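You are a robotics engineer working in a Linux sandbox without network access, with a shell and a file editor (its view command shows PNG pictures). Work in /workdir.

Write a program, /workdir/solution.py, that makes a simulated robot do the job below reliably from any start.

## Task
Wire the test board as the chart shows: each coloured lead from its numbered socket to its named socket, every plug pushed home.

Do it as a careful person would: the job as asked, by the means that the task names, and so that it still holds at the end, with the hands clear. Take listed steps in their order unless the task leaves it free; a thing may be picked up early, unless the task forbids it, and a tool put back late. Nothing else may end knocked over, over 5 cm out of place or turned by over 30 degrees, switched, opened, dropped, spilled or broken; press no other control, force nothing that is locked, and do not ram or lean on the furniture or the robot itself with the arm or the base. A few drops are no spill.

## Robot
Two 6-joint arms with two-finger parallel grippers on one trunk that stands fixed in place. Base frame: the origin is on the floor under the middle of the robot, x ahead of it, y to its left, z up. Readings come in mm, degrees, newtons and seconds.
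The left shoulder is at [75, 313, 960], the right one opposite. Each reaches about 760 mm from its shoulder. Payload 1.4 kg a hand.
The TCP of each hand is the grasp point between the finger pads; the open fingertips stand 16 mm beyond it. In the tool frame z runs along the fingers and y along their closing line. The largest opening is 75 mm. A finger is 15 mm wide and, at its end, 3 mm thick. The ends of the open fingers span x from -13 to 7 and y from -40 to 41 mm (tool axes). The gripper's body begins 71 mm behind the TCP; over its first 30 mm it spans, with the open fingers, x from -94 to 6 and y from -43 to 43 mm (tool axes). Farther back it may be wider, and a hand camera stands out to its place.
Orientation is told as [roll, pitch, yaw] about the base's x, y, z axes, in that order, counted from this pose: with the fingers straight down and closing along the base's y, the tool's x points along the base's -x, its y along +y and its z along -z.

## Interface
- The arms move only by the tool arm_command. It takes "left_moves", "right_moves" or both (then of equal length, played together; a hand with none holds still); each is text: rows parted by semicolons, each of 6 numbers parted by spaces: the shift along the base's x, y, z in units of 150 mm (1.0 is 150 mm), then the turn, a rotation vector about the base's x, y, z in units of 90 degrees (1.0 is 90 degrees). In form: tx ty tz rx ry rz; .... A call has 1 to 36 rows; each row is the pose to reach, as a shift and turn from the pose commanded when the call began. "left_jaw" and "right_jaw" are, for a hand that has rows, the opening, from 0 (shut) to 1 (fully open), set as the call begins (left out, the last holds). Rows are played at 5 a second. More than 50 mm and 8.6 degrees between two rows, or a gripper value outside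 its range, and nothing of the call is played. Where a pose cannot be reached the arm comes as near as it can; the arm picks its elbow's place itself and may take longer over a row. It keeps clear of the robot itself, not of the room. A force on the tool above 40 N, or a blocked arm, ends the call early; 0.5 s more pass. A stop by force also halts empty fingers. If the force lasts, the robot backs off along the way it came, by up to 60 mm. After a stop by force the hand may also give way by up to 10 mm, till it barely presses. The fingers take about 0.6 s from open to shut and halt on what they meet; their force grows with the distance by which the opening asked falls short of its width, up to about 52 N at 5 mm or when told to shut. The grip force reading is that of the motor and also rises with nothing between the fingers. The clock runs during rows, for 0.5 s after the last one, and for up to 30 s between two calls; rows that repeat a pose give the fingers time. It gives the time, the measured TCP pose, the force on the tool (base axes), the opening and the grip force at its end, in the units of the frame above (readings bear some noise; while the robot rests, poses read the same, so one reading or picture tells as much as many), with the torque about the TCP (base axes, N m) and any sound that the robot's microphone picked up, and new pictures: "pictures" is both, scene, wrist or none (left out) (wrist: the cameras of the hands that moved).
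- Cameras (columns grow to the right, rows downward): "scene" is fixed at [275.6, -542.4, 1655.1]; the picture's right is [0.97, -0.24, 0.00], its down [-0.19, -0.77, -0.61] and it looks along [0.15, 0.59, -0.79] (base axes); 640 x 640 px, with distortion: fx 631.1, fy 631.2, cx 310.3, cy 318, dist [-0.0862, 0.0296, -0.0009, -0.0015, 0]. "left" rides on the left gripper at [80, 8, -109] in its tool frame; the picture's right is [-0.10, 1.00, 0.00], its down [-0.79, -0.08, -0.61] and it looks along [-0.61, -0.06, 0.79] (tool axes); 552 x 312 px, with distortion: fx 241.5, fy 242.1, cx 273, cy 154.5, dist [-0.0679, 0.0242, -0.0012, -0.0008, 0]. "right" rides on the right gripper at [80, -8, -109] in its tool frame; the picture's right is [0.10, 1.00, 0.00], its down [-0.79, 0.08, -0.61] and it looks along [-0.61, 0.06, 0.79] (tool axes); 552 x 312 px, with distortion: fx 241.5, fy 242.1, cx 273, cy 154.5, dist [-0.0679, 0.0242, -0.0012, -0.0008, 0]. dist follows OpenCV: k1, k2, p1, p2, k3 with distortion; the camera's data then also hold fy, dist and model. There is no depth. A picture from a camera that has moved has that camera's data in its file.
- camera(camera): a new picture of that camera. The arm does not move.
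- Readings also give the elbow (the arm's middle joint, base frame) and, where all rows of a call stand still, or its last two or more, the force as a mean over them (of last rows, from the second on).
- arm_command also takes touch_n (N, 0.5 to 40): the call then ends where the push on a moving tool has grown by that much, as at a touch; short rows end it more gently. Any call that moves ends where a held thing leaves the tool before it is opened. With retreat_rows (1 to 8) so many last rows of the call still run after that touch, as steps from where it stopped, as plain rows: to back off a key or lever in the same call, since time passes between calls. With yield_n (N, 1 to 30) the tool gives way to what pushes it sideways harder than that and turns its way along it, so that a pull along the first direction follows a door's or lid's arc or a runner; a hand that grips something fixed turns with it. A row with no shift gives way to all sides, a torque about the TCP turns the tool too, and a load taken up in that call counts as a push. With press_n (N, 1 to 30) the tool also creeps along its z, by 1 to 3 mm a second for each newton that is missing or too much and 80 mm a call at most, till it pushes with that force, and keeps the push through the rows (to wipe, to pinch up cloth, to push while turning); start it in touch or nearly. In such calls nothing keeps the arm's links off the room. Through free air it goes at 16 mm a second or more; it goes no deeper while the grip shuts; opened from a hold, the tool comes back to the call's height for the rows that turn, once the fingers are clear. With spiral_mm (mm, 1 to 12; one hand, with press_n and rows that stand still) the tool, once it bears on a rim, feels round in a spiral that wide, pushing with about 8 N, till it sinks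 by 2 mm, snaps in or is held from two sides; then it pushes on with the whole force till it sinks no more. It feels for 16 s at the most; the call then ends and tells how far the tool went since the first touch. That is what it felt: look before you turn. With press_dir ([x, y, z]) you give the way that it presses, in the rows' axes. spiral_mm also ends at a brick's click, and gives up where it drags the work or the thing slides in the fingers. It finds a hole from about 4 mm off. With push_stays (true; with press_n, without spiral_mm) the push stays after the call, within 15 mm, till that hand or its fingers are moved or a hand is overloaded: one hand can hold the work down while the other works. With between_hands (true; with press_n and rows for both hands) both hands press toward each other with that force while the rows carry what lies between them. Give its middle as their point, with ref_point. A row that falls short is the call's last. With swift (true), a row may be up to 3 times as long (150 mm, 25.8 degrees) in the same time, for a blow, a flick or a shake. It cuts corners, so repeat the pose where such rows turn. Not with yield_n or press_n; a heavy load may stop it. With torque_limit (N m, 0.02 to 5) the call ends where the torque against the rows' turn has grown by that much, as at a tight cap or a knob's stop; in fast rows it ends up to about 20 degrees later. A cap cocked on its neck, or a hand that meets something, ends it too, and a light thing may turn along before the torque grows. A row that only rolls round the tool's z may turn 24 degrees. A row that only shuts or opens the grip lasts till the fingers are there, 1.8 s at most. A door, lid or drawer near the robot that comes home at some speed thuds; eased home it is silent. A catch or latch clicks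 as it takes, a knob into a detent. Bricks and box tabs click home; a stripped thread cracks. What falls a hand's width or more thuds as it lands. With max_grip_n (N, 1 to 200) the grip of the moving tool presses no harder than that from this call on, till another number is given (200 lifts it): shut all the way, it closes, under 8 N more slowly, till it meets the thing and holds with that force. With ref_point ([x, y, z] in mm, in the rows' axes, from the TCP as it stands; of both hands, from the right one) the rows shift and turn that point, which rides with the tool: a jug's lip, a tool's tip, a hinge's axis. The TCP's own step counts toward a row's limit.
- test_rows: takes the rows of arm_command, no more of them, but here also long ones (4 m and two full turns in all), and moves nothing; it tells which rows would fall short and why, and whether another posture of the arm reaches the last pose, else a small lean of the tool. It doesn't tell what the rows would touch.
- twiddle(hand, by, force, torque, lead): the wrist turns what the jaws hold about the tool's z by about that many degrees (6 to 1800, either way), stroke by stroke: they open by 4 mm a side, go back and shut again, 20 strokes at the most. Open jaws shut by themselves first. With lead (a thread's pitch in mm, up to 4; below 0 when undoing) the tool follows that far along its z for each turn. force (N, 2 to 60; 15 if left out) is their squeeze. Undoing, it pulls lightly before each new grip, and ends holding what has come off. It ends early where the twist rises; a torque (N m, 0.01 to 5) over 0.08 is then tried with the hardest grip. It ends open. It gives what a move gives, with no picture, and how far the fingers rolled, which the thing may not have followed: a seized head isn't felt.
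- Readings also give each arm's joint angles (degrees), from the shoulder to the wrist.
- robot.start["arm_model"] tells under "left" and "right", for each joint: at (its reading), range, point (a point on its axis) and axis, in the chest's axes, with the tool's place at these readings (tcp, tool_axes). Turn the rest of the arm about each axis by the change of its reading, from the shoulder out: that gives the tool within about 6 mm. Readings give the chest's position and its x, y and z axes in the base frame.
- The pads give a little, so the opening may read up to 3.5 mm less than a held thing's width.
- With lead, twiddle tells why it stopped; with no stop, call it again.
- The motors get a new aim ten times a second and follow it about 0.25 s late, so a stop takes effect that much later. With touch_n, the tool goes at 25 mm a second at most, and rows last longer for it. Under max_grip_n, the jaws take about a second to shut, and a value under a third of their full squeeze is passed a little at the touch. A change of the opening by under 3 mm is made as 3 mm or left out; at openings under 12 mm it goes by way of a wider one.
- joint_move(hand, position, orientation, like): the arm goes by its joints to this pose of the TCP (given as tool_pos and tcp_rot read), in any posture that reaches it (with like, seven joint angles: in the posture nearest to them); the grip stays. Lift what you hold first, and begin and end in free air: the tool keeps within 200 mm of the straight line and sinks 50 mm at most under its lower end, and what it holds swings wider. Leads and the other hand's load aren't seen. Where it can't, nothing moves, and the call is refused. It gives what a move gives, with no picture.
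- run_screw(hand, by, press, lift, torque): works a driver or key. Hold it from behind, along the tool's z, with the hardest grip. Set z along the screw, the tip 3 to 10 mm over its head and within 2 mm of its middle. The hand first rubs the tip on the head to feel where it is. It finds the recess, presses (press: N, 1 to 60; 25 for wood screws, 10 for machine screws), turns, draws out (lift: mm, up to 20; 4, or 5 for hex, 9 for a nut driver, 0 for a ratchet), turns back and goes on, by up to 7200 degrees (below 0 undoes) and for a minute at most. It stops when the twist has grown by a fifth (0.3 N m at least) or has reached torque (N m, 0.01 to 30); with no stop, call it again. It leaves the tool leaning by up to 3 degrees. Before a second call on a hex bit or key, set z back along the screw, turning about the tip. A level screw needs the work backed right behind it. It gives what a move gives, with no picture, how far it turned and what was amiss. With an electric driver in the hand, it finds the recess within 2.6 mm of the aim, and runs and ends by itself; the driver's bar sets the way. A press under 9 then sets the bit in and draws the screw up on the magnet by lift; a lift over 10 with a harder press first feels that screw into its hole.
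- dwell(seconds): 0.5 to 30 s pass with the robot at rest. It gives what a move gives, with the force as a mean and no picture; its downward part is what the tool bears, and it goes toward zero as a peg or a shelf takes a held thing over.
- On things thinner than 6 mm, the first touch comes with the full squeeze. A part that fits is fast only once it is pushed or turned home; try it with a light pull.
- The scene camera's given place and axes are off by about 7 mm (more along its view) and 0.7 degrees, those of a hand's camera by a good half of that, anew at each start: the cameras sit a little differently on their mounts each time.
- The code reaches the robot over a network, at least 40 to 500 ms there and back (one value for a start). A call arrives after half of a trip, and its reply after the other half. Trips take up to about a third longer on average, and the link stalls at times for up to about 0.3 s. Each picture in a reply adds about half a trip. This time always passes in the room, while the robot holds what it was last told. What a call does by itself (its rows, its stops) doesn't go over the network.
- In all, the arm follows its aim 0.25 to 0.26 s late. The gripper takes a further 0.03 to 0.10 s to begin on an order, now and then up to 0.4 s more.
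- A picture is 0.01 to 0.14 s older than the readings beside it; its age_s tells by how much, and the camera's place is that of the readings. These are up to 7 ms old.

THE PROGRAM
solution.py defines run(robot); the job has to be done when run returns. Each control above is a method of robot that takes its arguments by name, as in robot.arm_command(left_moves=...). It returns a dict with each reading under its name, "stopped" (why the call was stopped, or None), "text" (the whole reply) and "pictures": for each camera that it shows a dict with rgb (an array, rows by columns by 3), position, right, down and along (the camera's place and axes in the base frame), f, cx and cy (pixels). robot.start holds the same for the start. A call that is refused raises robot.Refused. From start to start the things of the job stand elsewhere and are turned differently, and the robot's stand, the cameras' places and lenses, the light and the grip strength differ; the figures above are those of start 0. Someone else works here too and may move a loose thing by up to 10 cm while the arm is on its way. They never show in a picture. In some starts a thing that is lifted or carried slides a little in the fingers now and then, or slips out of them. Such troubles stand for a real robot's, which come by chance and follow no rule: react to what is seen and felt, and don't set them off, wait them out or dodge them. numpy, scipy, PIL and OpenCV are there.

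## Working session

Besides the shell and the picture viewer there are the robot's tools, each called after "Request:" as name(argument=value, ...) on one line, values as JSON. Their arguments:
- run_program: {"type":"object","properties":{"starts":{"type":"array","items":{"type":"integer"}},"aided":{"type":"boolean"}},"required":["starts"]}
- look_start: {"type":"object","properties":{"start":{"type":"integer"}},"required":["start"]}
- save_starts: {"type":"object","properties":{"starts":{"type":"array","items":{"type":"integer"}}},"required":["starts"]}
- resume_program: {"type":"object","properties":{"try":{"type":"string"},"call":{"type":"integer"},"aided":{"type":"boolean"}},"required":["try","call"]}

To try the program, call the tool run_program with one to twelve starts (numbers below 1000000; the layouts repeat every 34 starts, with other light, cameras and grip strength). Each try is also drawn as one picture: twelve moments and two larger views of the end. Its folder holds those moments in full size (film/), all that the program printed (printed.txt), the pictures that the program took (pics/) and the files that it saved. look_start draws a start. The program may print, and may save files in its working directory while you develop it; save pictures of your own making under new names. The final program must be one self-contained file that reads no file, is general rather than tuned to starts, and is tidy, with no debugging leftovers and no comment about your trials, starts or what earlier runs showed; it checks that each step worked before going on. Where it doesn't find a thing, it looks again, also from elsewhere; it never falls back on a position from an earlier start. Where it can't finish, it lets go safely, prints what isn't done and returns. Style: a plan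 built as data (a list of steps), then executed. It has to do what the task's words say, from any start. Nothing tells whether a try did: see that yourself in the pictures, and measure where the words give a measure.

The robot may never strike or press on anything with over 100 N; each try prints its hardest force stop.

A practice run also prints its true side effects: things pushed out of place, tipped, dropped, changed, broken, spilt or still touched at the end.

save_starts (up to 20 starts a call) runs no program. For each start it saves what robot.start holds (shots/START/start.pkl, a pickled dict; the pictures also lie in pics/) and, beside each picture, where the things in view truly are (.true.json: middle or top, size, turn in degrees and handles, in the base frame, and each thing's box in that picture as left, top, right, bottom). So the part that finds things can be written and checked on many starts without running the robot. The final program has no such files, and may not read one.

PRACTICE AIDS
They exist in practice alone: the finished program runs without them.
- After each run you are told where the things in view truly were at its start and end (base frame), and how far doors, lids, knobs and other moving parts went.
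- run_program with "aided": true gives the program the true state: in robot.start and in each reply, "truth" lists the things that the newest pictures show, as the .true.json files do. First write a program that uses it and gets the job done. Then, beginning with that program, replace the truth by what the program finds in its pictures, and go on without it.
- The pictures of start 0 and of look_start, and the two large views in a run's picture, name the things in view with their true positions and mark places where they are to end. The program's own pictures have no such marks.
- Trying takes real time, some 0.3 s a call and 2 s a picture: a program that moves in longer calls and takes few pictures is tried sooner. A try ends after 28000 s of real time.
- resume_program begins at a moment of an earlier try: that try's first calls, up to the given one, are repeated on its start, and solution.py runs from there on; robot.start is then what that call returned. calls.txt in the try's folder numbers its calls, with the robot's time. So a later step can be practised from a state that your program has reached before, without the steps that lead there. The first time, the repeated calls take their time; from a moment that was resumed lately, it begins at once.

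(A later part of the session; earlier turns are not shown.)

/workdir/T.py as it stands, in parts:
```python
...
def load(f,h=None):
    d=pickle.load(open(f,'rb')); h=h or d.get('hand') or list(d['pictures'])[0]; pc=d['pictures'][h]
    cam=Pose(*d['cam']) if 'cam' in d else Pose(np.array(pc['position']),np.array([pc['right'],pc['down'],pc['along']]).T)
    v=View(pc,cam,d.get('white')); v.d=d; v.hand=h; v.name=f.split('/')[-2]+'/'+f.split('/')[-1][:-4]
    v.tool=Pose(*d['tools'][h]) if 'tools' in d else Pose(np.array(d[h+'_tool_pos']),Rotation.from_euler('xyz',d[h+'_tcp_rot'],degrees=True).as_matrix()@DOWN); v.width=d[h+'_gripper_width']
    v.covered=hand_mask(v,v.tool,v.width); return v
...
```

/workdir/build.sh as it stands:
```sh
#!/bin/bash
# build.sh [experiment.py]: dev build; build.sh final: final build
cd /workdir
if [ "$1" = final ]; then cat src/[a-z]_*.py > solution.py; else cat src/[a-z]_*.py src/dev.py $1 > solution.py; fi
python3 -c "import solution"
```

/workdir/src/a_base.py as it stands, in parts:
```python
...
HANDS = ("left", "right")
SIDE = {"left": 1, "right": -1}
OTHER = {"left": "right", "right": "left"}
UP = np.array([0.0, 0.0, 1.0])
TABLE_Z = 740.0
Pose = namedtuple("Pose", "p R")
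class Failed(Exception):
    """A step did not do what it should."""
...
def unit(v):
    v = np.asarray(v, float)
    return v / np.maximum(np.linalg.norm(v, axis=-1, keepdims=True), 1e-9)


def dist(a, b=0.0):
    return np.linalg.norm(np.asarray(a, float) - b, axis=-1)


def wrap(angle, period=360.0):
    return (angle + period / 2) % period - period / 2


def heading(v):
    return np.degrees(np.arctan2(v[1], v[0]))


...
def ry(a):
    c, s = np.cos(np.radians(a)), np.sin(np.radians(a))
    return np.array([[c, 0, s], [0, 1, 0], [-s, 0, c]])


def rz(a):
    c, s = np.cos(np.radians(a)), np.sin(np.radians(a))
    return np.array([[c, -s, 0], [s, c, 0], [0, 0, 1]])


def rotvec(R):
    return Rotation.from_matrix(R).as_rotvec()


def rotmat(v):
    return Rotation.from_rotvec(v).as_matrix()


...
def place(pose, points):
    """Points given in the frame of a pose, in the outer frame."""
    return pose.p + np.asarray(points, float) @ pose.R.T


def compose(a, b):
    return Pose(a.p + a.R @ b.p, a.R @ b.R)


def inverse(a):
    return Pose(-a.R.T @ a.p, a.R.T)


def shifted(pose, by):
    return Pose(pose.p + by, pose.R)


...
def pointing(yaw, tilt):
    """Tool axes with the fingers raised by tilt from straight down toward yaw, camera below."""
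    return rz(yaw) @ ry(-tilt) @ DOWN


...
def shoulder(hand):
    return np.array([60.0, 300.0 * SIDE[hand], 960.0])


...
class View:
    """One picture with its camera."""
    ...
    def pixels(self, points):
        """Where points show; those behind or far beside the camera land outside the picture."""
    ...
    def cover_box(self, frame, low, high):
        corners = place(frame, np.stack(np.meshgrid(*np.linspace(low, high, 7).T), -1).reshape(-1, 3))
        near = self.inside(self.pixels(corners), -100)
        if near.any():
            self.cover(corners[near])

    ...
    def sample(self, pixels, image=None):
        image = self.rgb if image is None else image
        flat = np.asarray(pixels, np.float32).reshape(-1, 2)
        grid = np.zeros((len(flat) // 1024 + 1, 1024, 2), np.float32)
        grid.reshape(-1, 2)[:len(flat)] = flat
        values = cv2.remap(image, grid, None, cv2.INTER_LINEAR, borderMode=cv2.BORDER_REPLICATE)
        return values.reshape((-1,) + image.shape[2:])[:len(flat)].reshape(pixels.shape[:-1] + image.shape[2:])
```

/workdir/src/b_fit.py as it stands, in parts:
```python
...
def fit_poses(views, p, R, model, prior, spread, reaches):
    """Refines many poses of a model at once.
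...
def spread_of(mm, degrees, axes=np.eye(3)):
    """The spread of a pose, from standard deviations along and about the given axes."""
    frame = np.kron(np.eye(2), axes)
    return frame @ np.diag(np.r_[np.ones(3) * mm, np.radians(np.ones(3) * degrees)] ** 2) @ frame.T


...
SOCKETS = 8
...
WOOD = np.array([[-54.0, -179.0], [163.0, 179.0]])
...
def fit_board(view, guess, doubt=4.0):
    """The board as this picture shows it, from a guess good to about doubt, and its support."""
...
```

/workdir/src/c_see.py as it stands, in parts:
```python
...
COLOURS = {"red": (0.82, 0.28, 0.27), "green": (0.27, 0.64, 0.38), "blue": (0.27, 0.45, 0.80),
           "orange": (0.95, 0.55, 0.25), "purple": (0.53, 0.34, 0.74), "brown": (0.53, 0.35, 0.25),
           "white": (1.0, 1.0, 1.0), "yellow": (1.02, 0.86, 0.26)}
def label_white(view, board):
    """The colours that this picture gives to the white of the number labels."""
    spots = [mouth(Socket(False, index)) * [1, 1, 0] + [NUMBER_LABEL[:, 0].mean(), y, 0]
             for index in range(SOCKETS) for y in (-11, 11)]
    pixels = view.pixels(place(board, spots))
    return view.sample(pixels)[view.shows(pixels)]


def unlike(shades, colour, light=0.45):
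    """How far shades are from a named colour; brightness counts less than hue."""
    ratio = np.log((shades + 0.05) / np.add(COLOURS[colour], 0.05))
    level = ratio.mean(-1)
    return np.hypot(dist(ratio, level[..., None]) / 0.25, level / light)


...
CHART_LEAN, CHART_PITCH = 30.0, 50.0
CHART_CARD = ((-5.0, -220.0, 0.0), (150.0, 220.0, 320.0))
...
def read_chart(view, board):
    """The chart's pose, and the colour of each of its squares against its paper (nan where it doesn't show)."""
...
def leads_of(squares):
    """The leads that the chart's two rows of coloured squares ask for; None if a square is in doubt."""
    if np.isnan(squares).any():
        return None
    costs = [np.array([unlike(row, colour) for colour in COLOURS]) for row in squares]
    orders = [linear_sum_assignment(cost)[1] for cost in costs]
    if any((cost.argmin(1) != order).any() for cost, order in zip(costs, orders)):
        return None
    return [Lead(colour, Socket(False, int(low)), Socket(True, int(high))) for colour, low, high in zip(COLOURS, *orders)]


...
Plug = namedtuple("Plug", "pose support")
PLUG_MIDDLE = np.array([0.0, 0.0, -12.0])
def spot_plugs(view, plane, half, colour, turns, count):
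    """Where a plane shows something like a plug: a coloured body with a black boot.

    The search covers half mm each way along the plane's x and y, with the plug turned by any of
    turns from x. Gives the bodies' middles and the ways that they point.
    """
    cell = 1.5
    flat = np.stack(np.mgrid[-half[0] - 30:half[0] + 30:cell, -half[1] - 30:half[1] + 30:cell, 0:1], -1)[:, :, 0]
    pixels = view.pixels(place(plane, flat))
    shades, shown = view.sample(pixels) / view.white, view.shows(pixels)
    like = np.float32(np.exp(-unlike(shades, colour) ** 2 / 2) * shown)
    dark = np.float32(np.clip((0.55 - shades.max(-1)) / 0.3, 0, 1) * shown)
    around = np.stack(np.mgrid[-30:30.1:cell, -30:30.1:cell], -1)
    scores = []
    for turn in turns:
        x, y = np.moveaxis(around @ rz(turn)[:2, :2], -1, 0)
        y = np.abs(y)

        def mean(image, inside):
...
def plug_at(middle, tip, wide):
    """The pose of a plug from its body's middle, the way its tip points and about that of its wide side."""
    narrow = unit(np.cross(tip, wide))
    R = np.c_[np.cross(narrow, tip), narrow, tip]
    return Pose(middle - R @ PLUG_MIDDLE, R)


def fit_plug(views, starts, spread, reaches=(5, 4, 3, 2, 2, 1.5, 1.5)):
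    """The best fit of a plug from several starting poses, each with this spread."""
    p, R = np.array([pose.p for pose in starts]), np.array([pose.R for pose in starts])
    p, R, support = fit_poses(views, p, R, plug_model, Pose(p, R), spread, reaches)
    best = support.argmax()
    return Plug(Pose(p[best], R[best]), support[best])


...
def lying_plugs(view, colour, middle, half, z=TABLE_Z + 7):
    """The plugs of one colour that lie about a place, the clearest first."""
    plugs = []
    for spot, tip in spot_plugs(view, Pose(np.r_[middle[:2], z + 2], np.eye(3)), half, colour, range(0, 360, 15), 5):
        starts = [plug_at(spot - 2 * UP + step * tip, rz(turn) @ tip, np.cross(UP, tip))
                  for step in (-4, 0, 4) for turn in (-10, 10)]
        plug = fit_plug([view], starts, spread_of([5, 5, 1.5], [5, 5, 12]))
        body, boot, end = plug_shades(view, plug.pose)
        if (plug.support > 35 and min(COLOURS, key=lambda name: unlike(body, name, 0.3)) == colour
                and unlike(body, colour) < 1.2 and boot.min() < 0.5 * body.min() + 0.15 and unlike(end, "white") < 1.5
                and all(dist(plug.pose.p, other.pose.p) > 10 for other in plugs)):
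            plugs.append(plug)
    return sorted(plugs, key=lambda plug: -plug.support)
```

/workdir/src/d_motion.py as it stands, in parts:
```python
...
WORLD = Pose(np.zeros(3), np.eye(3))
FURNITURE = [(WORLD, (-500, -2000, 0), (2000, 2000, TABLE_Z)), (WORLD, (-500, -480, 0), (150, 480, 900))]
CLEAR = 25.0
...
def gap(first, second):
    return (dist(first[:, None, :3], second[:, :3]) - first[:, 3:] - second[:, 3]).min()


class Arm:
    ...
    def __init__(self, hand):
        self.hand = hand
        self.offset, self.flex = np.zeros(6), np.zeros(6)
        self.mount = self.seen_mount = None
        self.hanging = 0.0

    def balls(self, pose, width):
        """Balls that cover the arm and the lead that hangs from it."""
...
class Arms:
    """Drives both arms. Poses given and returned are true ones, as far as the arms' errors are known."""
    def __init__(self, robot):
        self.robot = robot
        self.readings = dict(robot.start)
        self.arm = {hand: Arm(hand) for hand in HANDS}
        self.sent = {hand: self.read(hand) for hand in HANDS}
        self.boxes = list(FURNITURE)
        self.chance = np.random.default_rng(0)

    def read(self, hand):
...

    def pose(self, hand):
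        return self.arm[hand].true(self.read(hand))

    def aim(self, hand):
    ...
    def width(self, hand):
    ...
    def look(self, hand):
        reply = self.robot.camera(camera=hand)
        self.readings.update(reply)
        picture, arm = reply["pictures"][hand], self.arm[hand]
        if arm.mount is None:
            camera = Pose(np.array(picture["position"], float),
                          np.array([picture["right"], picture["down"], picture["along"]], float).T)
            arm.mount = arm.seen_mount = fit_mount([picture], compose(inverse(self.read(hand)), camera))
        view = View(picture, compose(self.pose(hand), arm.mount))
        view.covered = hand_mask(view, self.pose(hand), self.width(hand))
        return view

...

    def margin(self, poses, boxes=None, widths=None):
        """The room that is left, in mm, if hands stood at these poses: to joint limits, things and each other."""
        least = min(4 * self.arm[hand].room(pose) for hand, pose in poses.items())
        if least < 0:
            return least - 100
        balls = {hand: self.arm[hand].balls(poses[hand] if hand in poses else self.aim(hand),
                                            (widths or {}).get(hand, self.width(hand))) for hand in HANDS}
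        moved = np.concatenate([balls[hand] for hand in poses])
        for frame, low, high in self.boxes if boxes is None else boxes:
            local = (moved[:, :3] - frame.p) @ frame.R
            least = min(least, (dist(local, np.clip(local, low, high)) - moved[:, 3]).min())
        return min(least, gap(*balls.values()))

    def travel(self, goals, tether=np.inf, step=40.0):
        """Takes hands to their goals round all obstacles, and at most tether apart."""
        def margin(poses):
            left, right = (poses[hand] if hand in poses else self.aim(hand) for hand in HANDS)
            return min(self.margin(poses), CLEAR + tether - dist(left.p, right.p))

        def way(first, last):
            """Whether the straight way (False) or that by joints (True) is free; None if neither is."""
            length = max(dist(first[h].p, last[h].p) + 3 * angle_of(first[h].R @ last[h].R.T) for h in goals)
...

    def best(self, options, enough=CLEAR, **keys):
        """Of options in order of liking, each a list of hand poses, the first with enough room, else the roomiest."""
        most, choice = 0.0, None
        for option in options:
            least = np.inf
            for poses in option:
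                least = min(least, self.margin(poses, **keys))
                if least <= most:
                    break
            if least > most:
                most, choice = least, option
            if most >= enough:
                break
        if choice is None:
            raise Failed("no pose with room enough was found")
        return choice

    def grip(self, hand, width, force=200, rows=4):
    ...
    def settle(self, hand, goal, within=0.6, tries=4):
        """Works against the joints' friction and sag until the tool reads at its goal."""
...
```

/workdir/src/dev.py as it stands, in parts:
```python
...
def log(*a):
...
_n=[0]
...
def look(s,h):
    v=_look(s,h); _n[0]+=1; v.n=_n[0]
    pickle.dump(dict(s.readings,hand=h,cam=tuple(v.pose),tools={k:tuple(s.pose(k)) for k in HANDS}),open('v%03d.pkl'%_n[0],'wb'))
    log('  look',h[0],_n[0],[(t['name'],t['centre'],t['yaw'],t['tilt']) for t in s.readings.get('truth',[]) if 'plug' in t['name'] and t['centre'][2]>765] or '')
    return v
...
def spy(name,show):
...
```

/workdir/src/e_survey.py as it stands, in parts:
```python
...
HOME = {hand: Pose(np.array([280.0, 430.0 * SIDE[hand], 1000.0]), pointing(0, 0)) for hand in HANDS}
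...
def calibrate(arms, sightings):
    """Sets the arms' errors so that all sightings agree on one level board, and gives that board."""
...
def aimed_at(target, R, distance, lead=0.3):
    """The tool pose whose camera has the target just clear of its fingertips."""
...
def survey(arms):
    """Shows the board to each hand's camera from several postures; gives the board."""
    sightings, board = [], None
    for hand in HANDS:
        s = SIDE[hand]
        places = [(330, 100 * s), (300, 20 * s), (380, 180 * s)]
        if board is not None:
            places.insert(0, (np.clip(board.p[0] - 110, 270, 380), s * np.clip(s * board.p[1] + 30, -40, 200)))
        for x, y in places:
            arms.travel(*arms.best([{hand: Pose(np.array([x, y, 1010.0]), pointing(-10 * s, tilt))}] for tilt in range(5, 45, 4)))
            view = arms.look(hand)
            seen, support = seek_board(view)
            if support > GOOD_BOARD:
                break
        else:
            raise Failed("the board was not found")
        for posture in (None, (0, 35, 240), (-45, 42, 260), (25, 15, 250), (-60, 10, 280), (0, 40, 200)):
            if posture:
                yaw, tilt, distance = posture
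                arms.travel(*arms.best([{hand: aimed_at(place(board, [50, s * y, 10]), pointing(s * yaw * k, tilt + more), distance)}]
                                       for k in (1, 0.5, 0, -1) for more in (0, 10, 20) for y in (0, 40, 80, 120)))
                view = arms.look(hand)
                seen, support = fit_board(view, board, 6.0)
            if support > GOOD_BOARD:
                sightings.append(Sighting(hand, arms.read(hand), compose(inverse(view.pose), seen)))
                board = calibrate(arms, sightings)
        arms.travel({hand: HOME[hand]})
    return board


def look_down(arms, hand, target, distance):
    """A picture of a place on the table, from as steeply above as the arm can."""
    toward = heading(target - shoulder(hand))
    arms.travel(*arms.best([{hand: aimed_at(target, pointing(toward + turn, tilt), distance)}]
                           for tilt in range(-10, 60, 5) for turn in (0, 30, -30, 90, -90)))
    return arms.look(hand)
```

View /workdir/v/m1.png

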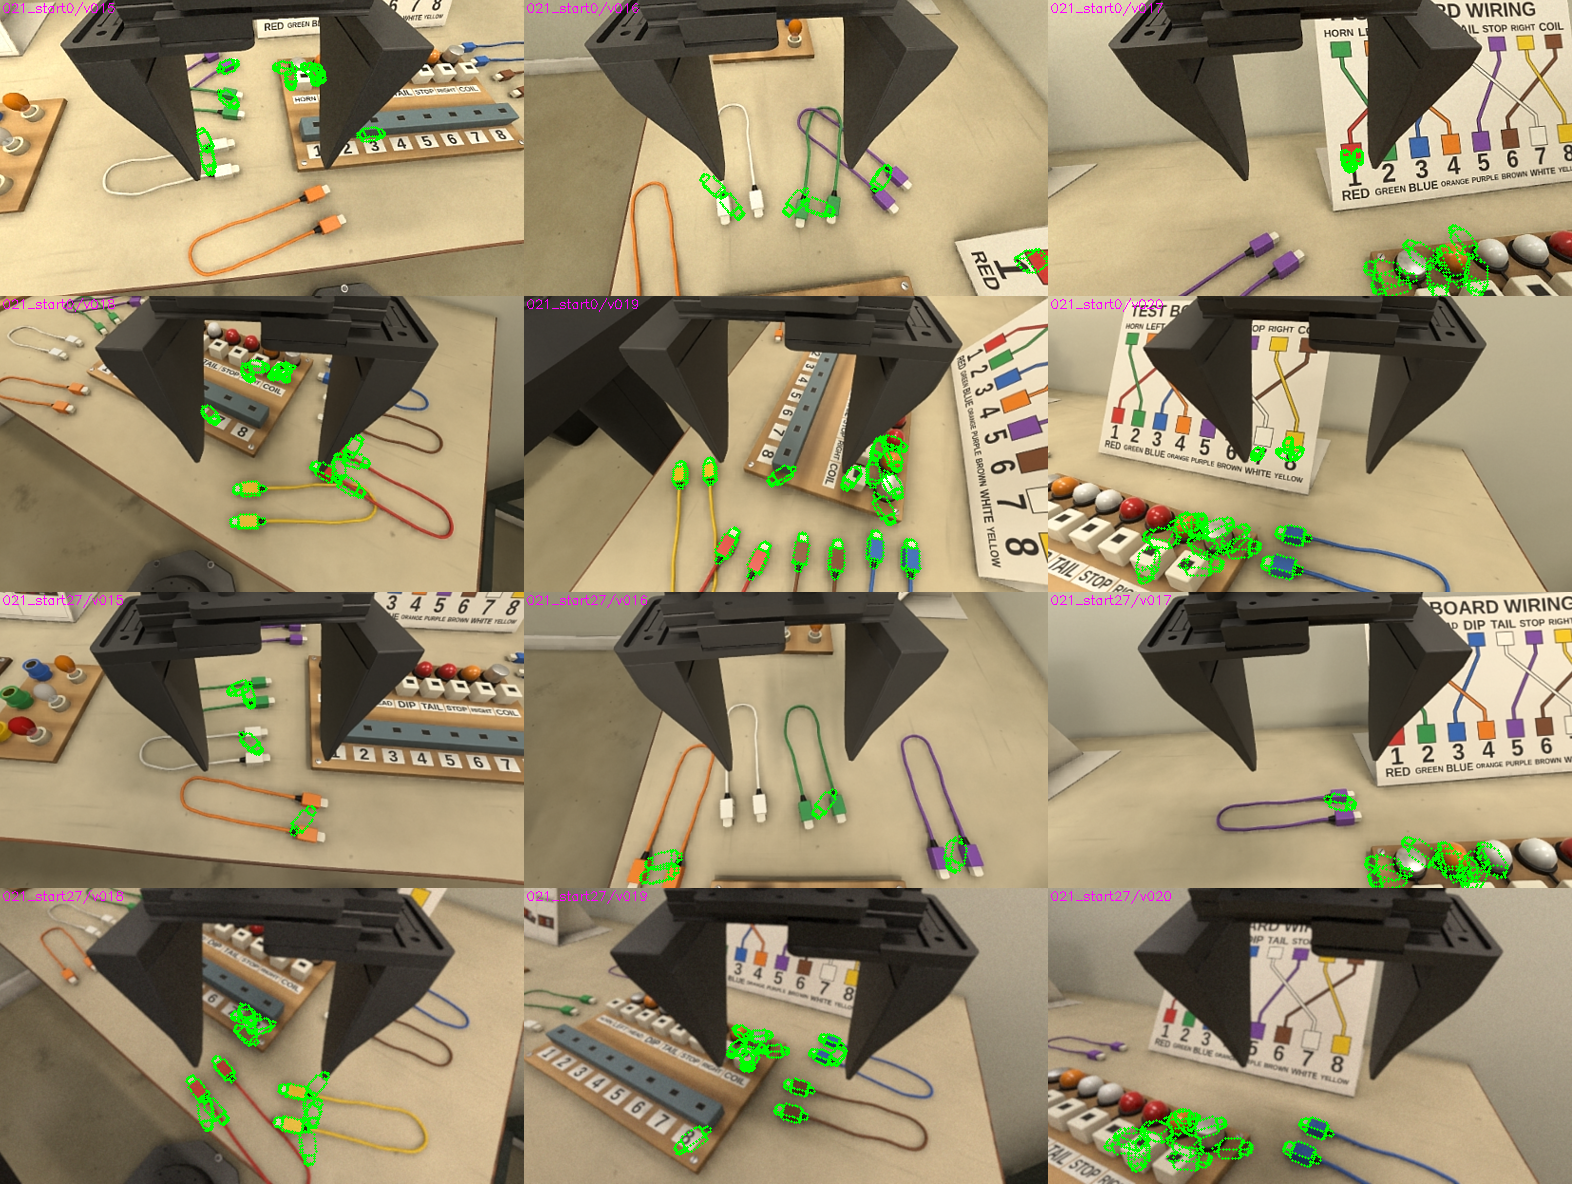

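```bash
cd /workdir; python3 - <<'E'
s=open('/workdir/src/c_see.py').read()
s=s.replace('''"""How far shades are from a named colour; brightness counts less than hue."""
    ratio = np.log((shades + 0.05) / np.add(COLOURS[colour], 0.05))''','''"""How far shades are from a colour; brightness counts less than hue."""
    ratio = np.log((shades + 0.05) / np.add(colour, 0.05))''')
s=s.replace("unlike(row, colour) for colour in COLOURS]","unlike(row, colour) for colour in COLOURS.values()]")
s=s.replace("unlike(shades, colour) ** 2","unlike(shades, COLOURS[colour]) ** 2")
s=s.replace('''        if (plug.support > 35 and min(COLOURS, key=lambda name: unlike(body, name, 0.3)) == colour
                and unlike(body, colour) < 1.2 and boot.min() < 0.5 * body.min() + 0.15 and unlike(end, "white") < 1.5
                and all(dist(plug.pose.p, other.pose.p) > 10 for other in plugs)):''','''        around = view.pixels(spot + np.array([rz(turn) @ [32, 0, -9] for turn in range(0, 360, 20)]))
        rivals = {**COLOURS, "ground": np.median(view.sample(around), 0) / view.white}
        if (plug.support > 38 and min(rivals, key=lambda name: unlike(body, rivals[name])) == colour
                and unlike(body, COLOURS[colour]) < 1.2 and boot.min() < 0.5 * body.min() + 0.15
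                and unlike(end, COLOURS["white"]) < 1.5 and all(dist(plug.pose.p, other.pose.p) > 10 for other in plugs)):''')
s+='''

def crossing(eyes, points, guess):
    """Where the lines from eyes through points come nearest to each other; the guess settles what they leave open."""
    across = [np.eye(3) - np.outer(way, way) for way in unit(np.subtract(points, eyes))]
    return np.linalg.solve(sum(across) + 0.002 * np.eye(3), sum(a @ eye for a, eye in zip(across, eyes)) + 0.002 * guess)


def sight_axes(view, point):
    """Axes for a plane that faces the camera at a point: x downward, z along the line of sight."""
    way = unit(point - view.pose.p)
    level = unit(np.cross(way, -UP))
    return np.c_[np.cross(level, way), level, way]


def hanging_plug(views, colour, middle, half):
    """The plug that hangs within about half mm of a place, from one or more views; None if there is none."""
    eyes, starts = [view.pose.p for view in views], []
    spots = [spot_plugs(view, Pose(middle, sight_axes(view, middle)), (half, half), colour, range(-60, 61, 10), 2)
             for view in views]
    for pick in itertools.product(*spots):
        point = crossing(eyes, [spot for spot, _ in pick], middle)
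        normals = unit([np.cross(spot - eye, tip) for eye, (spot, tip) in zip(eyes, pick)])
        tip = unit(np.linalg.solve(normals.T @ normals + 0.05 * np.eye(3), -UP))
        if dist(point, middle) < 2 * half + 20:
            starts += [plug_at(point, tip, rz(roll)[:, 0]) for roll in range(0, 180, 30)]
    if not starts:
        return None
    p, R = np.array([pose.p for pose in starts]), np.array([pose.R for pose in starts])
    total, track = 0.0, []
    for view in views:
        spread = spread_of([4, 4, 0.5 if len(views) > 1 else 8], 8, sight_axes(view, middle))
        p, R, support = fit_poses([view], p, R, plug_model, Pose(p, R), spread, (6, 5, 4, 3, 2, 2, 1.5, 1.5))
        total = total + support
        track.append(p + R @ PLUG_MIDDLE)
    best = total.argmax()
    seen = [middles[best] for middles in track]
    way = unit(seen[-1] - eyes[-1])
    depth = 0.5 * (crossing(eyes, seen, seen[-1]) - seen[-1]) @ way
    plug = Plug(Pose(p[best] + depth * way, R[best]), total[best] / len(views))
    return plug if plug.support > 20 else None


def held_at(slant, point):
    """The pose, in the tool's frame, of a plug held by its wide side, its shoulder at point, slanted from the fingers."""
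    tip = ry(slant) @ UP
    return Pose(np.array(point, float), np.c_[[0, 1, 0], np.cross(tip, [0, 1, 0]), tip])


def slant_of(held):
    return np.degrees(np.arctan2(held.R[0, 2], held.R[2, 2]))


def held_plug(view, tool, held, depth=0.4, slant=3.0):
    """Where the plug sits in the fingers, from about where it sat; depth and slant tell how unsure that is."""
    guess = compose(tool, held)
    axes = sight_axes(view, guess.p)
    starts = [Pose(guess.p + step * axes[:, 0], rotmat(np.radians(turn * slant) * tool.R[:, 1]) @ guess.R)
              for step in (-5, -2.5, 0, 2.5, 5) for turn in (-0.7, 0, 0.7)]
    spread = spread_of([4, 0.7, depth], [1.5, slant, 1.5], axes)
    p, R, support = fit_poses([view], np.array([pose.p for pose in starts]), np.array([pose.R for pose in starts]),
                              plug_model, guess, spread, (5, 4, 3, 2, 2, 1.5, 1.5, 1.5))
    best = support.argmax()
    return Plug(compose(inverse(tool), Pose(p[best], R[best])), support[best])
'''
open('/workdir/src/c_see.py','w').write(s)

s=open('/workdir/src/d_motion.py').read()
s=s.replace("self.mount = self.seen_mount = None\n","self.mount = self.seen_mount = self.white = None\n")
s=s.replace("view = View(picture, compose(self.pose(hand), arm.mount))","view = View(picture, compose(self.pose(hand), arm.mount), arm.white)")
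s=s.replace("self.boxes = list(FURNITURE)","self.boxes = dict(FURNITURE)")
s=s.replace('''FURNITURE = [(WORLD, (-500, -2000, 0), (2000, 2000, TABLE_Z)), (WORLD, (-500, -480, 0), (150, 480, 900))]''',
'''FURNITURE = {"table": (WORLD, (-500, -2000, 0), (2000, 2000, TABLE_Z)), "stand": (WORLD, (-500, -480, 0), (150, 480, 900))}''')
s=s.replace('''    def margin(self, poses, boxes=None, widths=None):
        """The room that is left, in mm, if hands stood at these poses: to joint limits, things and each other."""''','''    def margin(self, poses, nearer=None):
        """The room that is left, in mm, if hands stood at these poses: to joint limits, things and each other.

        nearer tells by how much the hands may come nearer than usual to a named box, or to each other.
        """
        nearer = nearer or {}''')
s=s.replace('''        balls = {hand: self.arm[hand].balls(poses[hand] if hand in poses else self.aim(hand),
                                            (widths or {}).get(hand, self.width(hand))) for hand in HANDS}''','''        balls = {hand: self.arm[hand].balls(poses[hand] if hand in poses else self.aim(hand), self.width(hand)) for hand in HANDS}''')
s=s.replace("for frame, low, high in self.boxes if boxes is None else boxes:","for name, (frame, low, high) in self.boxes.items():")
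s=s.replace("- moved[:, 3]).min())\n        return min(least, gap(*balls.values()))","- moved[:, 3]).min() + nearer.get(name, 0))\n        return min(least, gap(*balls.values()) + nearer.get(\"hands\", 0))")
s=s.replace("def best(self, options, enough=CLEAR, **keys):","def best(self, options, enough=CLEAR, **nearer):").replace("self.margin(poses, **keys)","self.margin(poses, nearer)")
s=s.replace("def travel(self, goals, tether=np.inf, step=40.0):","def travel(self, goals, tether=np.inf, step=40.0, **nearer):").replace("return min(self.margin(poses), CLEAR","return min(self.margin(poses, nearer), CLEAR")
open('/workdir/src/d_motion.py','w').write(s)

s=open('/workdir/src/e_survey.py').read()
s=s.replace('''    sightings, board = [], None
    for hand in HANDS:
        s = SIDE[hand]
''','''    sightings, board = [], None
    arms.travel(HOME)
    for hand in HANDS:
        s, whites = SIDE[hand], []
''')
s=s.replace('''                board = calibrate(arms, sightings)
        arms.travel({hand: HOME[hand]})
''','''                board = calibrate(arms, sightings)
                whites += list(label_white(view, seen))
        arms.arm[hand].white = np.median(whites, 0)
        arms.travel({hand: HOME[hand]})
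''')
s=s.replace('''def look_down(''','''def study_chart(arms, board):
    """Looks at the chart until all its squares have been read; gives its pose and the leads that it asks for."""
    chart = Pose(place(board, [260, 0, -15]), board.R @ ry(CHART_LEAN))
    first = "left" if board.p[1] > 0 else "right"
    for hand in (first, OTHER[first]):
        for yaw, distance, lead in ((0, 480, 0.3), (0, 440, 0.3), (-15, 520, 0.25), (15, 480, 0.2), (0, 560, 0.35)):
            target, facing = place(chart, [0, 0, 160]), heading(chart.R[:, 0]) + yaw
            arms.travel(*arms.best([{hand: aimed_at(target, pointing(facing - SIDE[hand] * turn, tilt), distance - less, lead)}]
                                   for less in (0, 50, 100) for turn in (0, 10, 20, 30) for tilt in (48, 40, 56)))
            seen, squares = read_chart(arms.look(hand), board)
            if np.isfinite(squares[..., 0]).sum() > SOCKETS:
                chart = seen
            leads = leads_of(squares)
            if leads:
                arms.travel({hand: HOME[hand]})
                return chart, leads
        arms.travel({hand: HOME[hand]})
    raise Failed("the chart could not be read")


def look_down(''')
open('/workdir/src/e_survey.py','w').write(s)
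E
cat > src/f_job.py <<'E'


# ---------------------------------------------------------------- the job's state

BOARD_BOX = ((WOOD[0, 0], WOOD[0, 1], -15.0), (WOOD[1, 0], WOOD[1, 1], 55.0))
TETHER = 205.0  # how far apart the two ends of a lead may be held without pulling
BODY_WIDTHS, CABLE_WIDTHS = (12.0, 21.0), (0.6, 5.5)


class Job:
    """The bench as it was found, and how far the lead in hand has got."""

    def __init__(self, arms):
        self.arms = arms
        self.board = self.chart = self.leads = None
        self.views = []  # pictures of the table
        self.grips = {}  # for each hand that holds the lead: "rough", "cable", "body" or "upright"
        self.held = None  # where the plug sits in the plugging hand
        self.seated = set()

    def set_board(self, board):
        self.board = board
        self.arms.boxes["board"] = (board, *BOARD_BOX)

    def set_chart(self, chart):
        self.chart = chart
        self.arms.boxes["chart"] = (chart, *CHART_CARD)

    def board_in(self, view):
        """The board as a picture shows it, which takes out what is left of that arm's errors."""
        seen, support = fit_board(view, self.board, 2.5)
        if support < 60:
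            raise Failed("the board is not where it was")
        return seen

    def holds(self, hand):
        low, high = CABLE_WIDTHS if self.grips.get(hand) == "cable" else BODY_WIDTHS
        return hand in self.grips and low < self.arms.width(hand) < high

    def check_grips(self):
        for hand in self.grips:
            if not self.holds(hand):
                raise Failed(f"the lead has slipped out of the {hand} hand")

    def move(self, goals, **options):
        if not self.arms.move(goals, **options):
            raise Failed("a move was stopped")
        self.check_grips()

    def let_go(self, hand, width=40.0):
        self.grips.pop(hand, None)
        self.arms.arm[hand].hanging = 0.0
        self.arms.grip(hand, width)


def backed(pose, by):
    return shifted(pose, -by * pose.R[:, 2])


def turned(pose, angle, about):
    """A pose swung about the vertical through a point."""
    return Pose(about + rz(angle) @ (pose.p - about), rz(angle) @ pose.R)


def facing(hand, point, turn, tilt):
    """A tool pose at a point, its fingers turned by turn from straight away from the shoulder, toward the other arm."""
    return Pose(np.array(point, float), pointing(heading(point - shoulder(hand)) - SIDE[hand] * turn, tilt))


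# ---------------------------------------------------------------- picking a lead off the table

def table_view(job, hand, target, distance):
    view = look_down(job.arms, hand, np.r_[target[:2], TABLE_Z], distance)
    return without_fixtures(job, view)


def without_fixtures(job, view):
    view.cover_box(job.board, BOARD_BOX[0], np.r_[BOARD_BOX[1][:2], 20])
    view.cover_box(job.chart, CHART_CARD[0], np.r_[0, CHART_CARD[1][1:]])
    return view


def scan_table(job):
    """Takes pictures of the table on both sides of the board."""
    job.views = []
    for hand in HANDS:
        for x in (-130, 20, 170):
            job.views.append(table_view(job, hand, place(job.board, [x, SIDE[hand] * 250, 0]), 300))
        job.arms.travel({hand: HOME[hand]})


def table_grasps(hand, plug):
    """Ways to take a lying plug by its body, the best first; fingers that point along the plug let the cable hang free."""
    middle, tip = place(plug, PLUG_MIDDLE), heading(plug.R[:, 2])
    ways = itertools.product((0, 180), (0, 12, -12, 24, -24, 35, -35, 42, -42), (25, 15, 33, 5, 40, 46))
    for flip, skew, tilt in sorted(ways, key=lambda way: way[0] / 4 + abs(way[1]) + abs(way[2] - 25) / 2):
        R = pointing(tip + flip + skew, tilt)
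        low = (R @ [4.5, 0, 16])[2]
        p = middle - R @ [-1, 0, 11]
        yield Pose(np.r_[p[:2], middle[2] - 4.5 - low], R)


def plan_pick(job, plugs):
    """The hand, its pose above the plug and its pose on the plug."""
    middle = place(plugs[0], PLUG_MIDDLE)
    hand = "left" if middle[1] > job.board.p[1] else "right"
    grasps = (grasp for row in zip(*(table_grasps(hand, plug) for plug in plugs)) for grasp in row)
    on, above = job.arms.best(([{hand: grasp}, {hand: shifted(backed(grasp, 45), 25 * UP)}] for grasp in grasps),
                              enough=16, table=20, board=15)
    return hand, above[hand], on[hand]


def pick_up(job, lead):
    arms = job.arms
    found = [plug for view in job.views for plug in lying_plugs(view, lead.colour, place(job.board, [30, 0, 0]), (330, 480))]
    if not found:
        raise Failed(f"the {lead.colour} lead was not found")
    hand, above, on = plan_pick(job, [plug.pose for plug in sorted(found, key=lambda plug: -plug.support)[:4]])
    arms.grip(hand, 34.0, rows=1)
    arms.travel({hand: above})
    near = lying_plugs(without_fixtures(job, arms.look(hand)), lead.colour, on.p, (60, 60))
    if not near:
        raise Failed(f"the {lead.colour} lead is not where it was seen")
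    plug = min((plug.pose for plug in near), key=lambda pose: dist(place(pose, PLUG_MIDDLE), on.p))
    hand, above, on = plan_pick(job, [plug])
    job.move({hand: shifted(on, 18 * UP)}, step=25, rest=2)
    arms.settle(hand, shifted(on, 18 * UP), 1.5, 2)
    job.move({hand: shifted(arms.aim(hand), -18 * UP)}, step=10, rest=2)
    arms.settle(hand, on, 1.5, 1)
    arms.grip(hand, 0.0, 30, 6)
    job.grips[hand] = "rough"
    job.check_grips()
    job.move({hand: shifted(backed(on, 30), 50 * UP)}, step=15)
    job.move(*arms.best([{hand: facing(hand, np.r_[on.p[:2] + part * (shoulder(hand) - on.p)[:2], 1090.0], 0, tilt)}]
                        for part in (0, 0.1, 0.2, -0.2, 0.3) for tilt in (45, 60, 75)), step=25)
    arms.arm[hand].hanging = DANGLE


# ---------------------------------------------------------------- taking a hanging end

DANGLE = 320.0  # from the fingers to the middle of the plug that hangs from them
CATCH_Z = 985.0
STUB, STUB_GRIP = np.array([0.0, 0.0, -58.0]), np.array([-3.0, 0.0, 4.0])  # the cable above a plug, and its place in the fingers
NECK, NECK_GRIP = np.array([0.0, 0.0, -18.0]), np.array([-3.0, 0.0, 10.0])  # likewise for the plug's body
HANDOVER_TURN = 110.0  # between the two hands when one gives a plug to the other


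def stage(job):
    """Where the lead is let hang: between the arms, over the front of the board."""
    return np.array([np.clip(job.board.p[0] - 30, 370, 420), np.clip(job.board.p[1], -30, 30), CATCH_Z])


def hanging_grasps(hand, plug, part):
    """Tool poses that take a hanging plug by its body, or by the cable above it, each with a figure for how awkward it is."""
    for flip in (0, 180):
        if part == "body":
            for slant in (70, 80, 60, 90):
                grasp = compose(Pose(place(plug, NECK), plug.R @ rz(flip)), inverse(held_at(slant, NECK_GRIP)))
                yield grasp, abs(slant - 70)
        else:
            for more in (0, 12, -12):
                R = plug.R @ rz(flip + SIDE[hand] * (HANDOVER_TURN + more))
                yield compose(Pose(place(plug, STUB), R), inverse(held_at(78, STUB_GRIP))), abs(more)


def view_hanging(job, hand, middle, yaw, back):
    """A picture of a place in the air, from about that heading."""
    poses = (Pose(middle - R @ [-3, 0, back], R) for turn in (0, 10, -10, 20, -20, 35, -35) for tilt in (70, 60, 80, 50)
             for R in [pointing(yaw + turn, tilt)])
    job.arms.travel(*job.arms.best([{hand: pose}] for pose in poses), step=30)
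    job.check_grips()
    return job.arms.look(hand)


def find_hanging(job, hand, colour, middle, half, yaw):
    """Finds a hanging plug from two sides; the hand ends facing it along yaw."""
    arms = job.arms
    aside = -35 if wrap(yaw - heading(middle - shoulder(hand))) > 0 else 35
    for turn in (aside, -aside, 2 * aside):
        first = view_hanging(job, hand, middle, yaw + turn, 60 + half)
        plug = hanging_plug([first], colour, middle, half)
        if plug:
            near = place(plug.pose, PLUG_MIDDLE)
            plug = hanging_plug([first, view_hanging(job, hand, near, yaw, 65)], colour, near, 22)
        if plug:
            return plug.pose
    raise Failed("the hanging plug was not found")


def catch(job, hand, colour, part, middle, half):
    """Takes the end that hangs from the other hand, which turns it the right way first."""
    arms, giver = job.arms, OTHER[hand]
    arms.grip(hand, 40.0, rows=1)
    yaw = heading(middle - shoulder(hand))
    for _ in range(4):
        plug = find_hanging(job, hand, colour, middle, half, yaw)
        top, hanging = arms.aim(giver), arms.arm[giver].hanging
        options = []
        for swing in range(-120, 121, 10):
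            for grasp, cost in hanging_grasps(hand, turned(plug, swing, top.p), part):
                askew = abs(wrap(heading(grasp.R[:, 2]) - heading(grasp.p - shoulder(hand))))
                options.append((cost + askew / 2 + abs(swing) / 3 + 25 * (swing != 0), turned(top, swing, top.p), grasp))
        arms.arm[giver].hanging = 0.0
        poses = arms.best(([{giver: lifted, hand: backed(grasp, by)} for by in (0, 60)]
                           for _, lifted, grasp in sorted(options, key=lambda option: option[0])), hands=12)[0]
        arms.arm[giver].hanging = hanging
        swing = np.degrees(rotvec(poses[giver].R @ top.R.T)[2])
        if abs(swing) < 1:
            break
        middle, half = place(turned(plug, swing, top.p), PLUG_MIDDLE), 30
        yaw = heading(poses[hand].R[:, 2])
        arms.travel({giver: poses[giver], hand: backed(poses[hand], 90)}, step=25)
    else:
        raise Failed("the hanging plug would not turn the right way")
    grasp = poses[hand]
    arms.travel({hand: backed(grasp, 60)}, step=30)
    arms.arm[giver].hanging = 0.0
    job.move({hand: backed(grasp, 28)}, step=20, rest=3)
    view = arms.look(hand)
    spread = spread_of([4, 4, 0.5], 4, sight_axes(view, plug.p))
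    closer = fit_plug([view], [shifted(plug, view.pose.R @ [a, b, 0]) for a in (-3, 0, 3) for b in (-3, 0, 3)], spread)
    if closer.support > 20:
        grasp, plug = compose(compose(closer.pose, inverse(plug)), grasp), closer.pose
    job.move({hand: shifted(grasp, arms.aim(hand).p - arms.pose(hand).p)}, step=10, rest=2)
    arms.settle(hand, grasp, 1.0, 2)
    if part == "body":
        arms.grip(hand, 0.0, 2, 12)
        seen = compose(inverse(arms.pose(hand)), plug)
        job.held = held_at(slant_of(seen), seen.p * [1, 0, 1])
    else:
        arms.grip(hand, 0.0, 30, 8)
    job.grips[hand] = part
    job.check_grips()


def hang_lead(job, holder):
    """Lets the lead hang from one hand over the stage; the other lets go of its end, low down."""
    arms, other, top = job.arms, OTHER[holder], stage(job) + (DANGLE - 30) * UP
    up = arms.best([{holder: facing(holder, top, turn, tilt), other: HOME[other]}] for turn in (0, 20, -20) for tilt in (80, 90, 70))[0]
    if other in job.grips:
        level = top - 130 * UP
        apart = {hand: facing(hand, level + [0, SIDE[hand] * 75, 0], 0, 75) for hand in HANDS}
        arms.travel(apart, tether=300, step=25)
        low = facing(other, top + [25, SIDE[other] * 25, -200], 0, 75)
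        arms.travel({holder: up[holder], other: low}, tether=TETHER, step=25)
        job.check_grips()
        job.let_go(other, 50)
        job.move({other: backed(low, 90)}, step=25)
    else:
        arms.travel({holder: up[holder]}, step=30)
    arms.arm[holder].hanging = DANGLE
    job.check_grips()
    return top - DANGLE * UP


def share_ends(job, lead, hand):
    """Gets one plug's body into the plugging hand and the cable by the other plug into the other hand."""
    wanted = {hand: "body", OTHER[hand]: "cable"}
    while job.grips != wanted:
        holder = max(job.grips, key=lambda side: job.grips[side] == wanted[side])
        middle = hang_lead(job, holder)
        catch(job, OTHER[holder], lead.colour, wanted[OTHER[holder]], middle + 25 * UP * (job.grips[holder] != "rough"), 70)
E
cat >> src/dev.py <<'E'
def tru(v,colour):
    return [(t['centre'],t['yaw'],t['tilt']) for t in getattr(v,'truth',[]) if t['name']==colour+' plug']
spy('hanging_plug',lambda r,views,colour,middle,half:(len(views),'exp',middle)+((r.support,place(r.pose,PLUG_MIDDLE),'wide',wrap(heading(r.pose.R[:,0]),180),'lean',np.degrees(np.arccos(-r.pose.R[2,2]))) if r else ('NONE',)))
spy('lying_plugs',lambda r,v,c,*a:(c,[(int(p.support),place(p.pose,PLUG_MIDDLE).round().tolist(),round(heading(p.pose.R[:,2]))) for p in r]))
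spy('held_plug',lambda r,v,tool,*a:(r.support,r.pose.p,'slant',slant_of(r.pose),'lean',np.degrees(np.arccos(-(tool.R@r.pose.R)[2,2])),'centre',place(compose(tool,r.pose),[0,0,-11.5])))
spy('read_chart',lambda r,*a:(r[0],np.isnan(r[1][...,0]).sum()))
def pack(x):
    if isinstance(x,Pose): return ('Pose',x.p,x.R)
    if isinstance(x,Socket): return ('Socket',*x)
    if isinstance(x,Lead): return ('Lead',x.colour,pack(x.numbered),pack(x.named))
    if isinstance(x,(View,Arm,Job)): return (type(x).__name__,{k:pack(v) for k,v in vars(x).items() if k!='arms'})
    if isinstance(x,dict): return {k:pack(v) for k,v in x.items()}
    if isinstance(x,(list,set,tuple)): return (type(x).__name__,[pack(v) for v in x])
    return x
def unpack(x):
    if isinstance(x,dict): return {k:unpack(v) for k,v in x.items()}
    if not isinstance(x,tuple): return x
    if x[0] in('Pose','Socket','Lead'): return globals()[x[0]](*[unpack(v) for v in x[1:]])
    if x[0] in('list','set','tuple'): return dict(list=list,set=set,tuple=tuple)[x[0]](unpack(v) for v in x[1])
    o=object.__new__(globals()[x[0]]); vars(o).update(unpack(x[1])); return o
_calls=[0]
class Counted:
    def __init__(s,r): s.r=r; s.start=r.start; s.Refused=r.Refused
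    def __getattr__(s,k):
        def f(**a): _calls[0]+=1; return getattr(s.r,k)(**a)
        return f
def keep(job,name=''):
    a=job.arms; log('KEEP',name,'call',_calls[0],'t',a.readings['t'],job.grips)
    pickle.dump(pack([job,a.arm,a.sent,a.boxes,_calls[0],_n[0]]),open('job%04d.pkl'%_calls[0],'wb'))
def again(robot,run,call):
    a=Arms(Counted(robot)); job,a.arm,a.sent,a.boxes,_calls[0],_n[0]=unpack(pickle.load(open('/workdir/runs/%s/job%04d.pkl'%(run,call),'rb'))); job.arms=a
    return job
E
sed -i "s/pickle.dump(dict(s.readings,hand=h,/pickle.dump(dict(s.readings,hand=h,white=v.white,/" src/dev.py
cat > exp.py <<'E'
def run(robot):
    a=Arms(Counted(robot)); job=Job(a); job.set_board(survey(a))
    chart,job.leads=study_chart(a,job.board); job.set_chart(chart); log(job.leads)
    scan_table(job); keep(job,'scanned')
    lead=[l for l in job.leads if l.colour=='green'][0]
    pick_up(job,lead); keep(job,'picked')
    share_ends(job,lead,'left'); keep(job,'shared')
E
./build.sh exp.py && echo ok
```

```text
ok
```

Request:
run_program(starts=[0,30], aided=true)

```text
start 0: the program ran to its end; ended at 259 s after 104 calls; force stops 0; side effects: tb green lead b is still touched; tb green lead is still touched; picture: runs/022_start0/film.png
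truly, at the start (base frame, mm): red lead middle [463.0, -318.0, 744.0]; red plug middle [450.0, -218.0, 749.0], turned -4.0 degrees; red plug middle [492.0, -220.0, 747.0], turned -6.0 degrees; green lead middle [576.0, 424.0, 745.0]; green plug middle [532.0, 328.0, 747.0], turned 164.0 degrees; green plug middle [572.0, 329.0, 747.0], turned 162.0 degrees; blue lead middle [646.0, -258.0, 743.0]; blue plug middle [618.0, -162.0, 747.0], turned 4.0 degrees; blue plug middle [660.0, -159.0, 747.0], turned 5.0 degrees; orange lead middle [344.0, 314.0, 743.0]; orange plug middle [349.0, 213.0, 747.0], turned -165.0 degrees; orange plug middle [389.0, 224.0, 747.0], turned -165.0 degrees; purple lead middle [598.0, 425.0, 744.0]; purple plug middle [642.0, 331.0, 747.0], turned -147.0 degrees; purple plug middle [671.0, 360.0, 747.0], turned -147.0 degrees; brown lead middle [572.0, -289.0, 743.0]
truly, at the end (base frame, mm): red lead middle [463.0, -318.0, 744.0]; red plug middle [450.0, -218.0, 749.0], turned -4.0 degrees; red plug middle [492.0, -220.0, 747.0], turned -6.0 degrees; green lead middle [437.0, 28.0, 1183.0]; green plug middle [427.0, 32.0, 1235.0], turned -45.0 degrees; green plug middle [453.0, 46.0, 1032.0], turned 62.0 degrees; blue lead middle [646.0, -258.0, 743.0]; blue plug middle [618.0, -162.0, 747.0], turned 4.0 degrees; blue plug middle [660.0, -159.0, 747.0], turned 5.0 degrees; orange lead middle [344.0, 314.0, 743.0]; orange plug middle [349.0, 213.0, 747.0], turned -165.0 degrees; orange plug middle [389.0, 224.0, 747.0], turned -165.0 degrees; purple lead middle [564.0, 279.0, 756.0]; purple plug middle [649.0, 317.0, 748.0], turned 7.0 degrees; purple plug middle [648.0, 335.0, 748.0], turned -137.0 degrees; brown lead middle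 [572.0, -289.0, 743.0]

start 30: the program ran to its end; ended at 181 s after 83 calls; force stops 0; side effects: tb green lead a is still touched; tb green lead is still touched; picture: runs/022_start30/film.png
truly, at the start (base frame, mm): red lead middle [312.0, -86.0, 744.0]; red plug middle [248.0, -17.0, 747.0], turned -17.0 degrees; red plug middle [288.0, -30.0, 747.0], turned -17.0 degrees; green lead middle [450.0, 444.0, 743.0]; green plug middle [424.0, 346.0, 747.0], turned 178.0 degrees; green plug middle [466.0, 345.0, 747.0], turned 178.0 degrees; blue lead middle [536.0, -216.0, 745.0]; blue plug middle [520.0, -114.0, 747.0], turned 1.0 degrees; blue plug middle [554.0, -123.0, 747.0], turned 5.0 degrees; orange lead middle [267.0, 479.0, 743.0]; orange plug middle [232.0, 383.0, 747.0], turned 169.0 degrees; orange plug middle [273.0, 379.0, 747.0], turned 173.0 degrees; purple lead middle [508.0, 492.0, 743.0]; purple plug middle [503.0, 391.0, 747.0], turned -171.0 degrees; purple plug middle [544.0, 397.0, 747.0], turned -171.0 degrees; brown lead middle [495.0, -211.0, 743.0]
truly, at the end (base frame, mm): red lead middle [312.0, -86.0, 744.0]; red plug middle [248.0, -17.0, 747.0], turned -17.0 degrees; red plug middle [288.0, -30.0, 747.0], turned -17.0 degrees; green lead middle [370.0, 41.0, 1199.0]; green plug middle [372.0, 37.0, 1053.0], turned 6.0 degrees; green plug middle [371.0, 29.0, 1228.0], turned 52.0 degrees; blue lead middle [536.0, -216.0, 745.0]; blue plug middle [520.0, -114.0, 747.0], turned 1.0 degrees; blue plug middle [554.0, -123.0, 747.0], turned 5.0 degrees; orange lead middle [267.0, 479.0, 743.0]; orange plug middle [232.0, 383.0, 747.0], turned 169.0 degrees; orange plug middle [273.0, 379.0, 747.0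], turned 173.0 degrees; purple lead middle [508.0, 492.0, 743.0]; purple plug middle [503.0, 391.0, 747.0], turned -171.0 degrees; purple plug middle [544.0, 397.0, 747.0], turned -171.0 degrees; brown lead middle [495.0, -211.0, 743.0]
```

```bash
cd /workdir; git add -A >/dev/null; git commit -qm "see, pick, catch" ; sed -n '/KEEP scanned/,$p' runs/022_start0/log.txt | grep -v '^  mv' | grep -v '\[\]$' | cut -c1-190; grep -E 'read_chart|Lead' runs/022_start*/log.txt | cut -c1-150; grep '  mv' runs/022_start0/log.txt | tail -n 5 | cut -c1-170
```

```text
KEEP scanned call 52 t 128.3 {}
lying_plugs 2.9s green [(108, [562.0, 334.0, 746.0], -106), (104, [523.0, 333.0, 746.0], -104)]
lying_plugs 1.7s green [(106, [563.0, 336.0, 746.0], -108), (88, [523.0, 335.0, 747.0], -106)]
  look l 24 
lying_plugs 0.3s green [(78, [524.0, 332.0, 746.0], -106), (74, [565.0, 333.0, 746.0], -108)]
KEEP picked call 63 t 166.8 {'left': 'rough'}
  look r 25 [('green plug', [415.0, 24.0, 917.0], 53.0, 3), ('green plug', [428.0, 15.0, 1269.0], -128.0, 164)]
hanging_plug 0.1s 1 exp [420.0, 30.0, 955.0] 103.74 [412.4, 22.6, 913.4] wide 56.28 lean 9.6
  look r 26 [('green plug', [415.0, 24.0, 917.0], 53.0, 3), ('green plug', [428.0, 15.0, 1269.0], -128.0, 164)]
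hanging_plug 0.2s 2 exp [412.4, 22.6, 913.4] 87.59 [411.7, 23.1, 916.1] wide 49.62 lean 2.59
  look r 27 [('green plug', [415.0, 24.0, 917.0], 53.0, 3), ('green plug', [428.0, 15.0, 1269.0], -128.0, 164)]
  look l 28 [('green plug', [425.0, 30.0, 1231.0], -16.0, 4), ('green plug', [442.0, 54.0, 1028.0], 89.0, 63)]
hanging_plug 0.2s 1 exp [420.0, 30.0, 980.0] 73.2 [426.6, 59.5, 1027.5] wide 18.16 lean 56.77
  look l 29 [('green plug', [425.0, 31.0, 1231.0], -16.0, 4), ('green plug', [441.0, 55.0, 1028.0], 89.0, 64)]
hanging_plug 0.2s 2 exp [426.6, 59.5, 1027.5] 88.5 [436.7, 60.3, 1027.9] wide -13.33 lean 62.83
  look l 30 [('green plug', [420.0, 37.0, 1235.0], 21.0, 3), ('green plug', [419.0, 66.0, 1032.0], 126.0, 64)]
hanging_plug 0.1s 1 exp [413.3, 63.9, 1027.9] 102.41 [422.7, 69.1, 1034.1] wide -58.27 lean 62.52
  look l 31 [('green plug', [420.0, 37.0, 1235.0], 21.0, 3), ('green plug', [419.0, 66.0, 1032.0], 126.0, 64)]
hanging_plug 0.3s 2 exp [422.7, 69.1, 1034.1] 82.62 [413.4, 71.5, 1032.5] wide -51.49 lean 68.46
  look l 32 [('green plug', [427.0, 31.0, 1235.0], -46.0, 4), ('green plug', [452.0, 45.0, 1032.0], 59.0, 64)]
hanging_plug 0.1s 1 exp [456.8, 50.4, 1032.5] 91.35 [451.1, 46.4, 1031.7] wide -47.69 lean 62.56
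  look l 33 [('green plug', [427.0, 32.0, 1235.0], -46.0, 4), ('green plug', [452.0, 45.0, 1032.0], 59.0, 64)]
hanging_plug 0.3s 2 exp [451.1, 46.4, 1031.7] 87.69 [447.9, 50.6, 1031.7] wide 66.51 lean 60.41
  look l 34 [('green plug', [427.0, 32.0, 1235.0], -46.0, 4), ('green plug', [452.0, 45.0, 1032.0], 59.0, 64)]
KEEP shared call 104 t 258.9 {'right': 'cable', 'left': 'body'}
runs/022_start0/log.txt:read_chart 0.3s [721.9, 67.0, 740.1][-0.9, 28.9, 3.4] 3
runs/022_start0/log.txt:read_chart 0.3s [719.4, 69.1, 741.8][-0.9, 29.9, 3.2] 3
runs/022_start0/log.txt:read_chart 0.3s [718.7, 67.8, 742.0][-0.7, 29.8, 3.0] 4
runs/022_start0/log.txt:read_chart 0.3s [739.3, 55.9, 739.1][-2.9, 27.9, 9.2] 16
runs/022_start0/log.txt:read_chart 0.3s [716.2, 65.9, 743.6][-0.9, 30.2, 3.1] 0
runs/022_start0/log.txt:[Lead(colour='red', numbered=Socket(named=False, index=0), named=Socket(named=True, index=2)), Lead(colour='green', numbered=S
runs/022_start30/log.txt:read_chart 0.3s [633.7, 149.1, 741.9][3.2, 29.9, -12.1] 0
runs/022_start30/log.txt:[Lead(colour='red', numbered=Socket(named=False, index=0), named=Socket(named=True, index=2)), Lead(colour='green', numbered=
  mv l t 247.8 [409.9, 65.2, 1031.9] [90.5, -31.9, -114.3] err [-0.5, 0.2, -0.9] F [-1.68, 1.0, -0.44] w 40.2  
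  mv l t 250.6 [436.1, 54.5, 1032.2] [90.7, -29.8, -117.8] err [-1.1, 0.1, -2.9] F [-2.89, 1.94, 0.59] w 40.2  
  mv l t 252.3 [437.6, 53.8, 1035.6] [91.1, -29.8, -118.4] err [-0.2, -0.7, -1.3] F [-0.23, -1.11, -3.29] w 40.2  
  mv l t 253.9 [437.7, 53.8, 1035.6] [91.1, -29.8, -118.4] err [0.7, -1.5, -0.1] F [0.01, -0.93, -1.66] w 40.2  
  mv l t 258.9 [437.5, 53.4, 1035.3] [91.0, -29.5, -118.5] err [0.5, -1.9, -0.3] F [0.0, -0.22, 0.04] w 15.9  bash: git: command not found
bash: git: command not found
```

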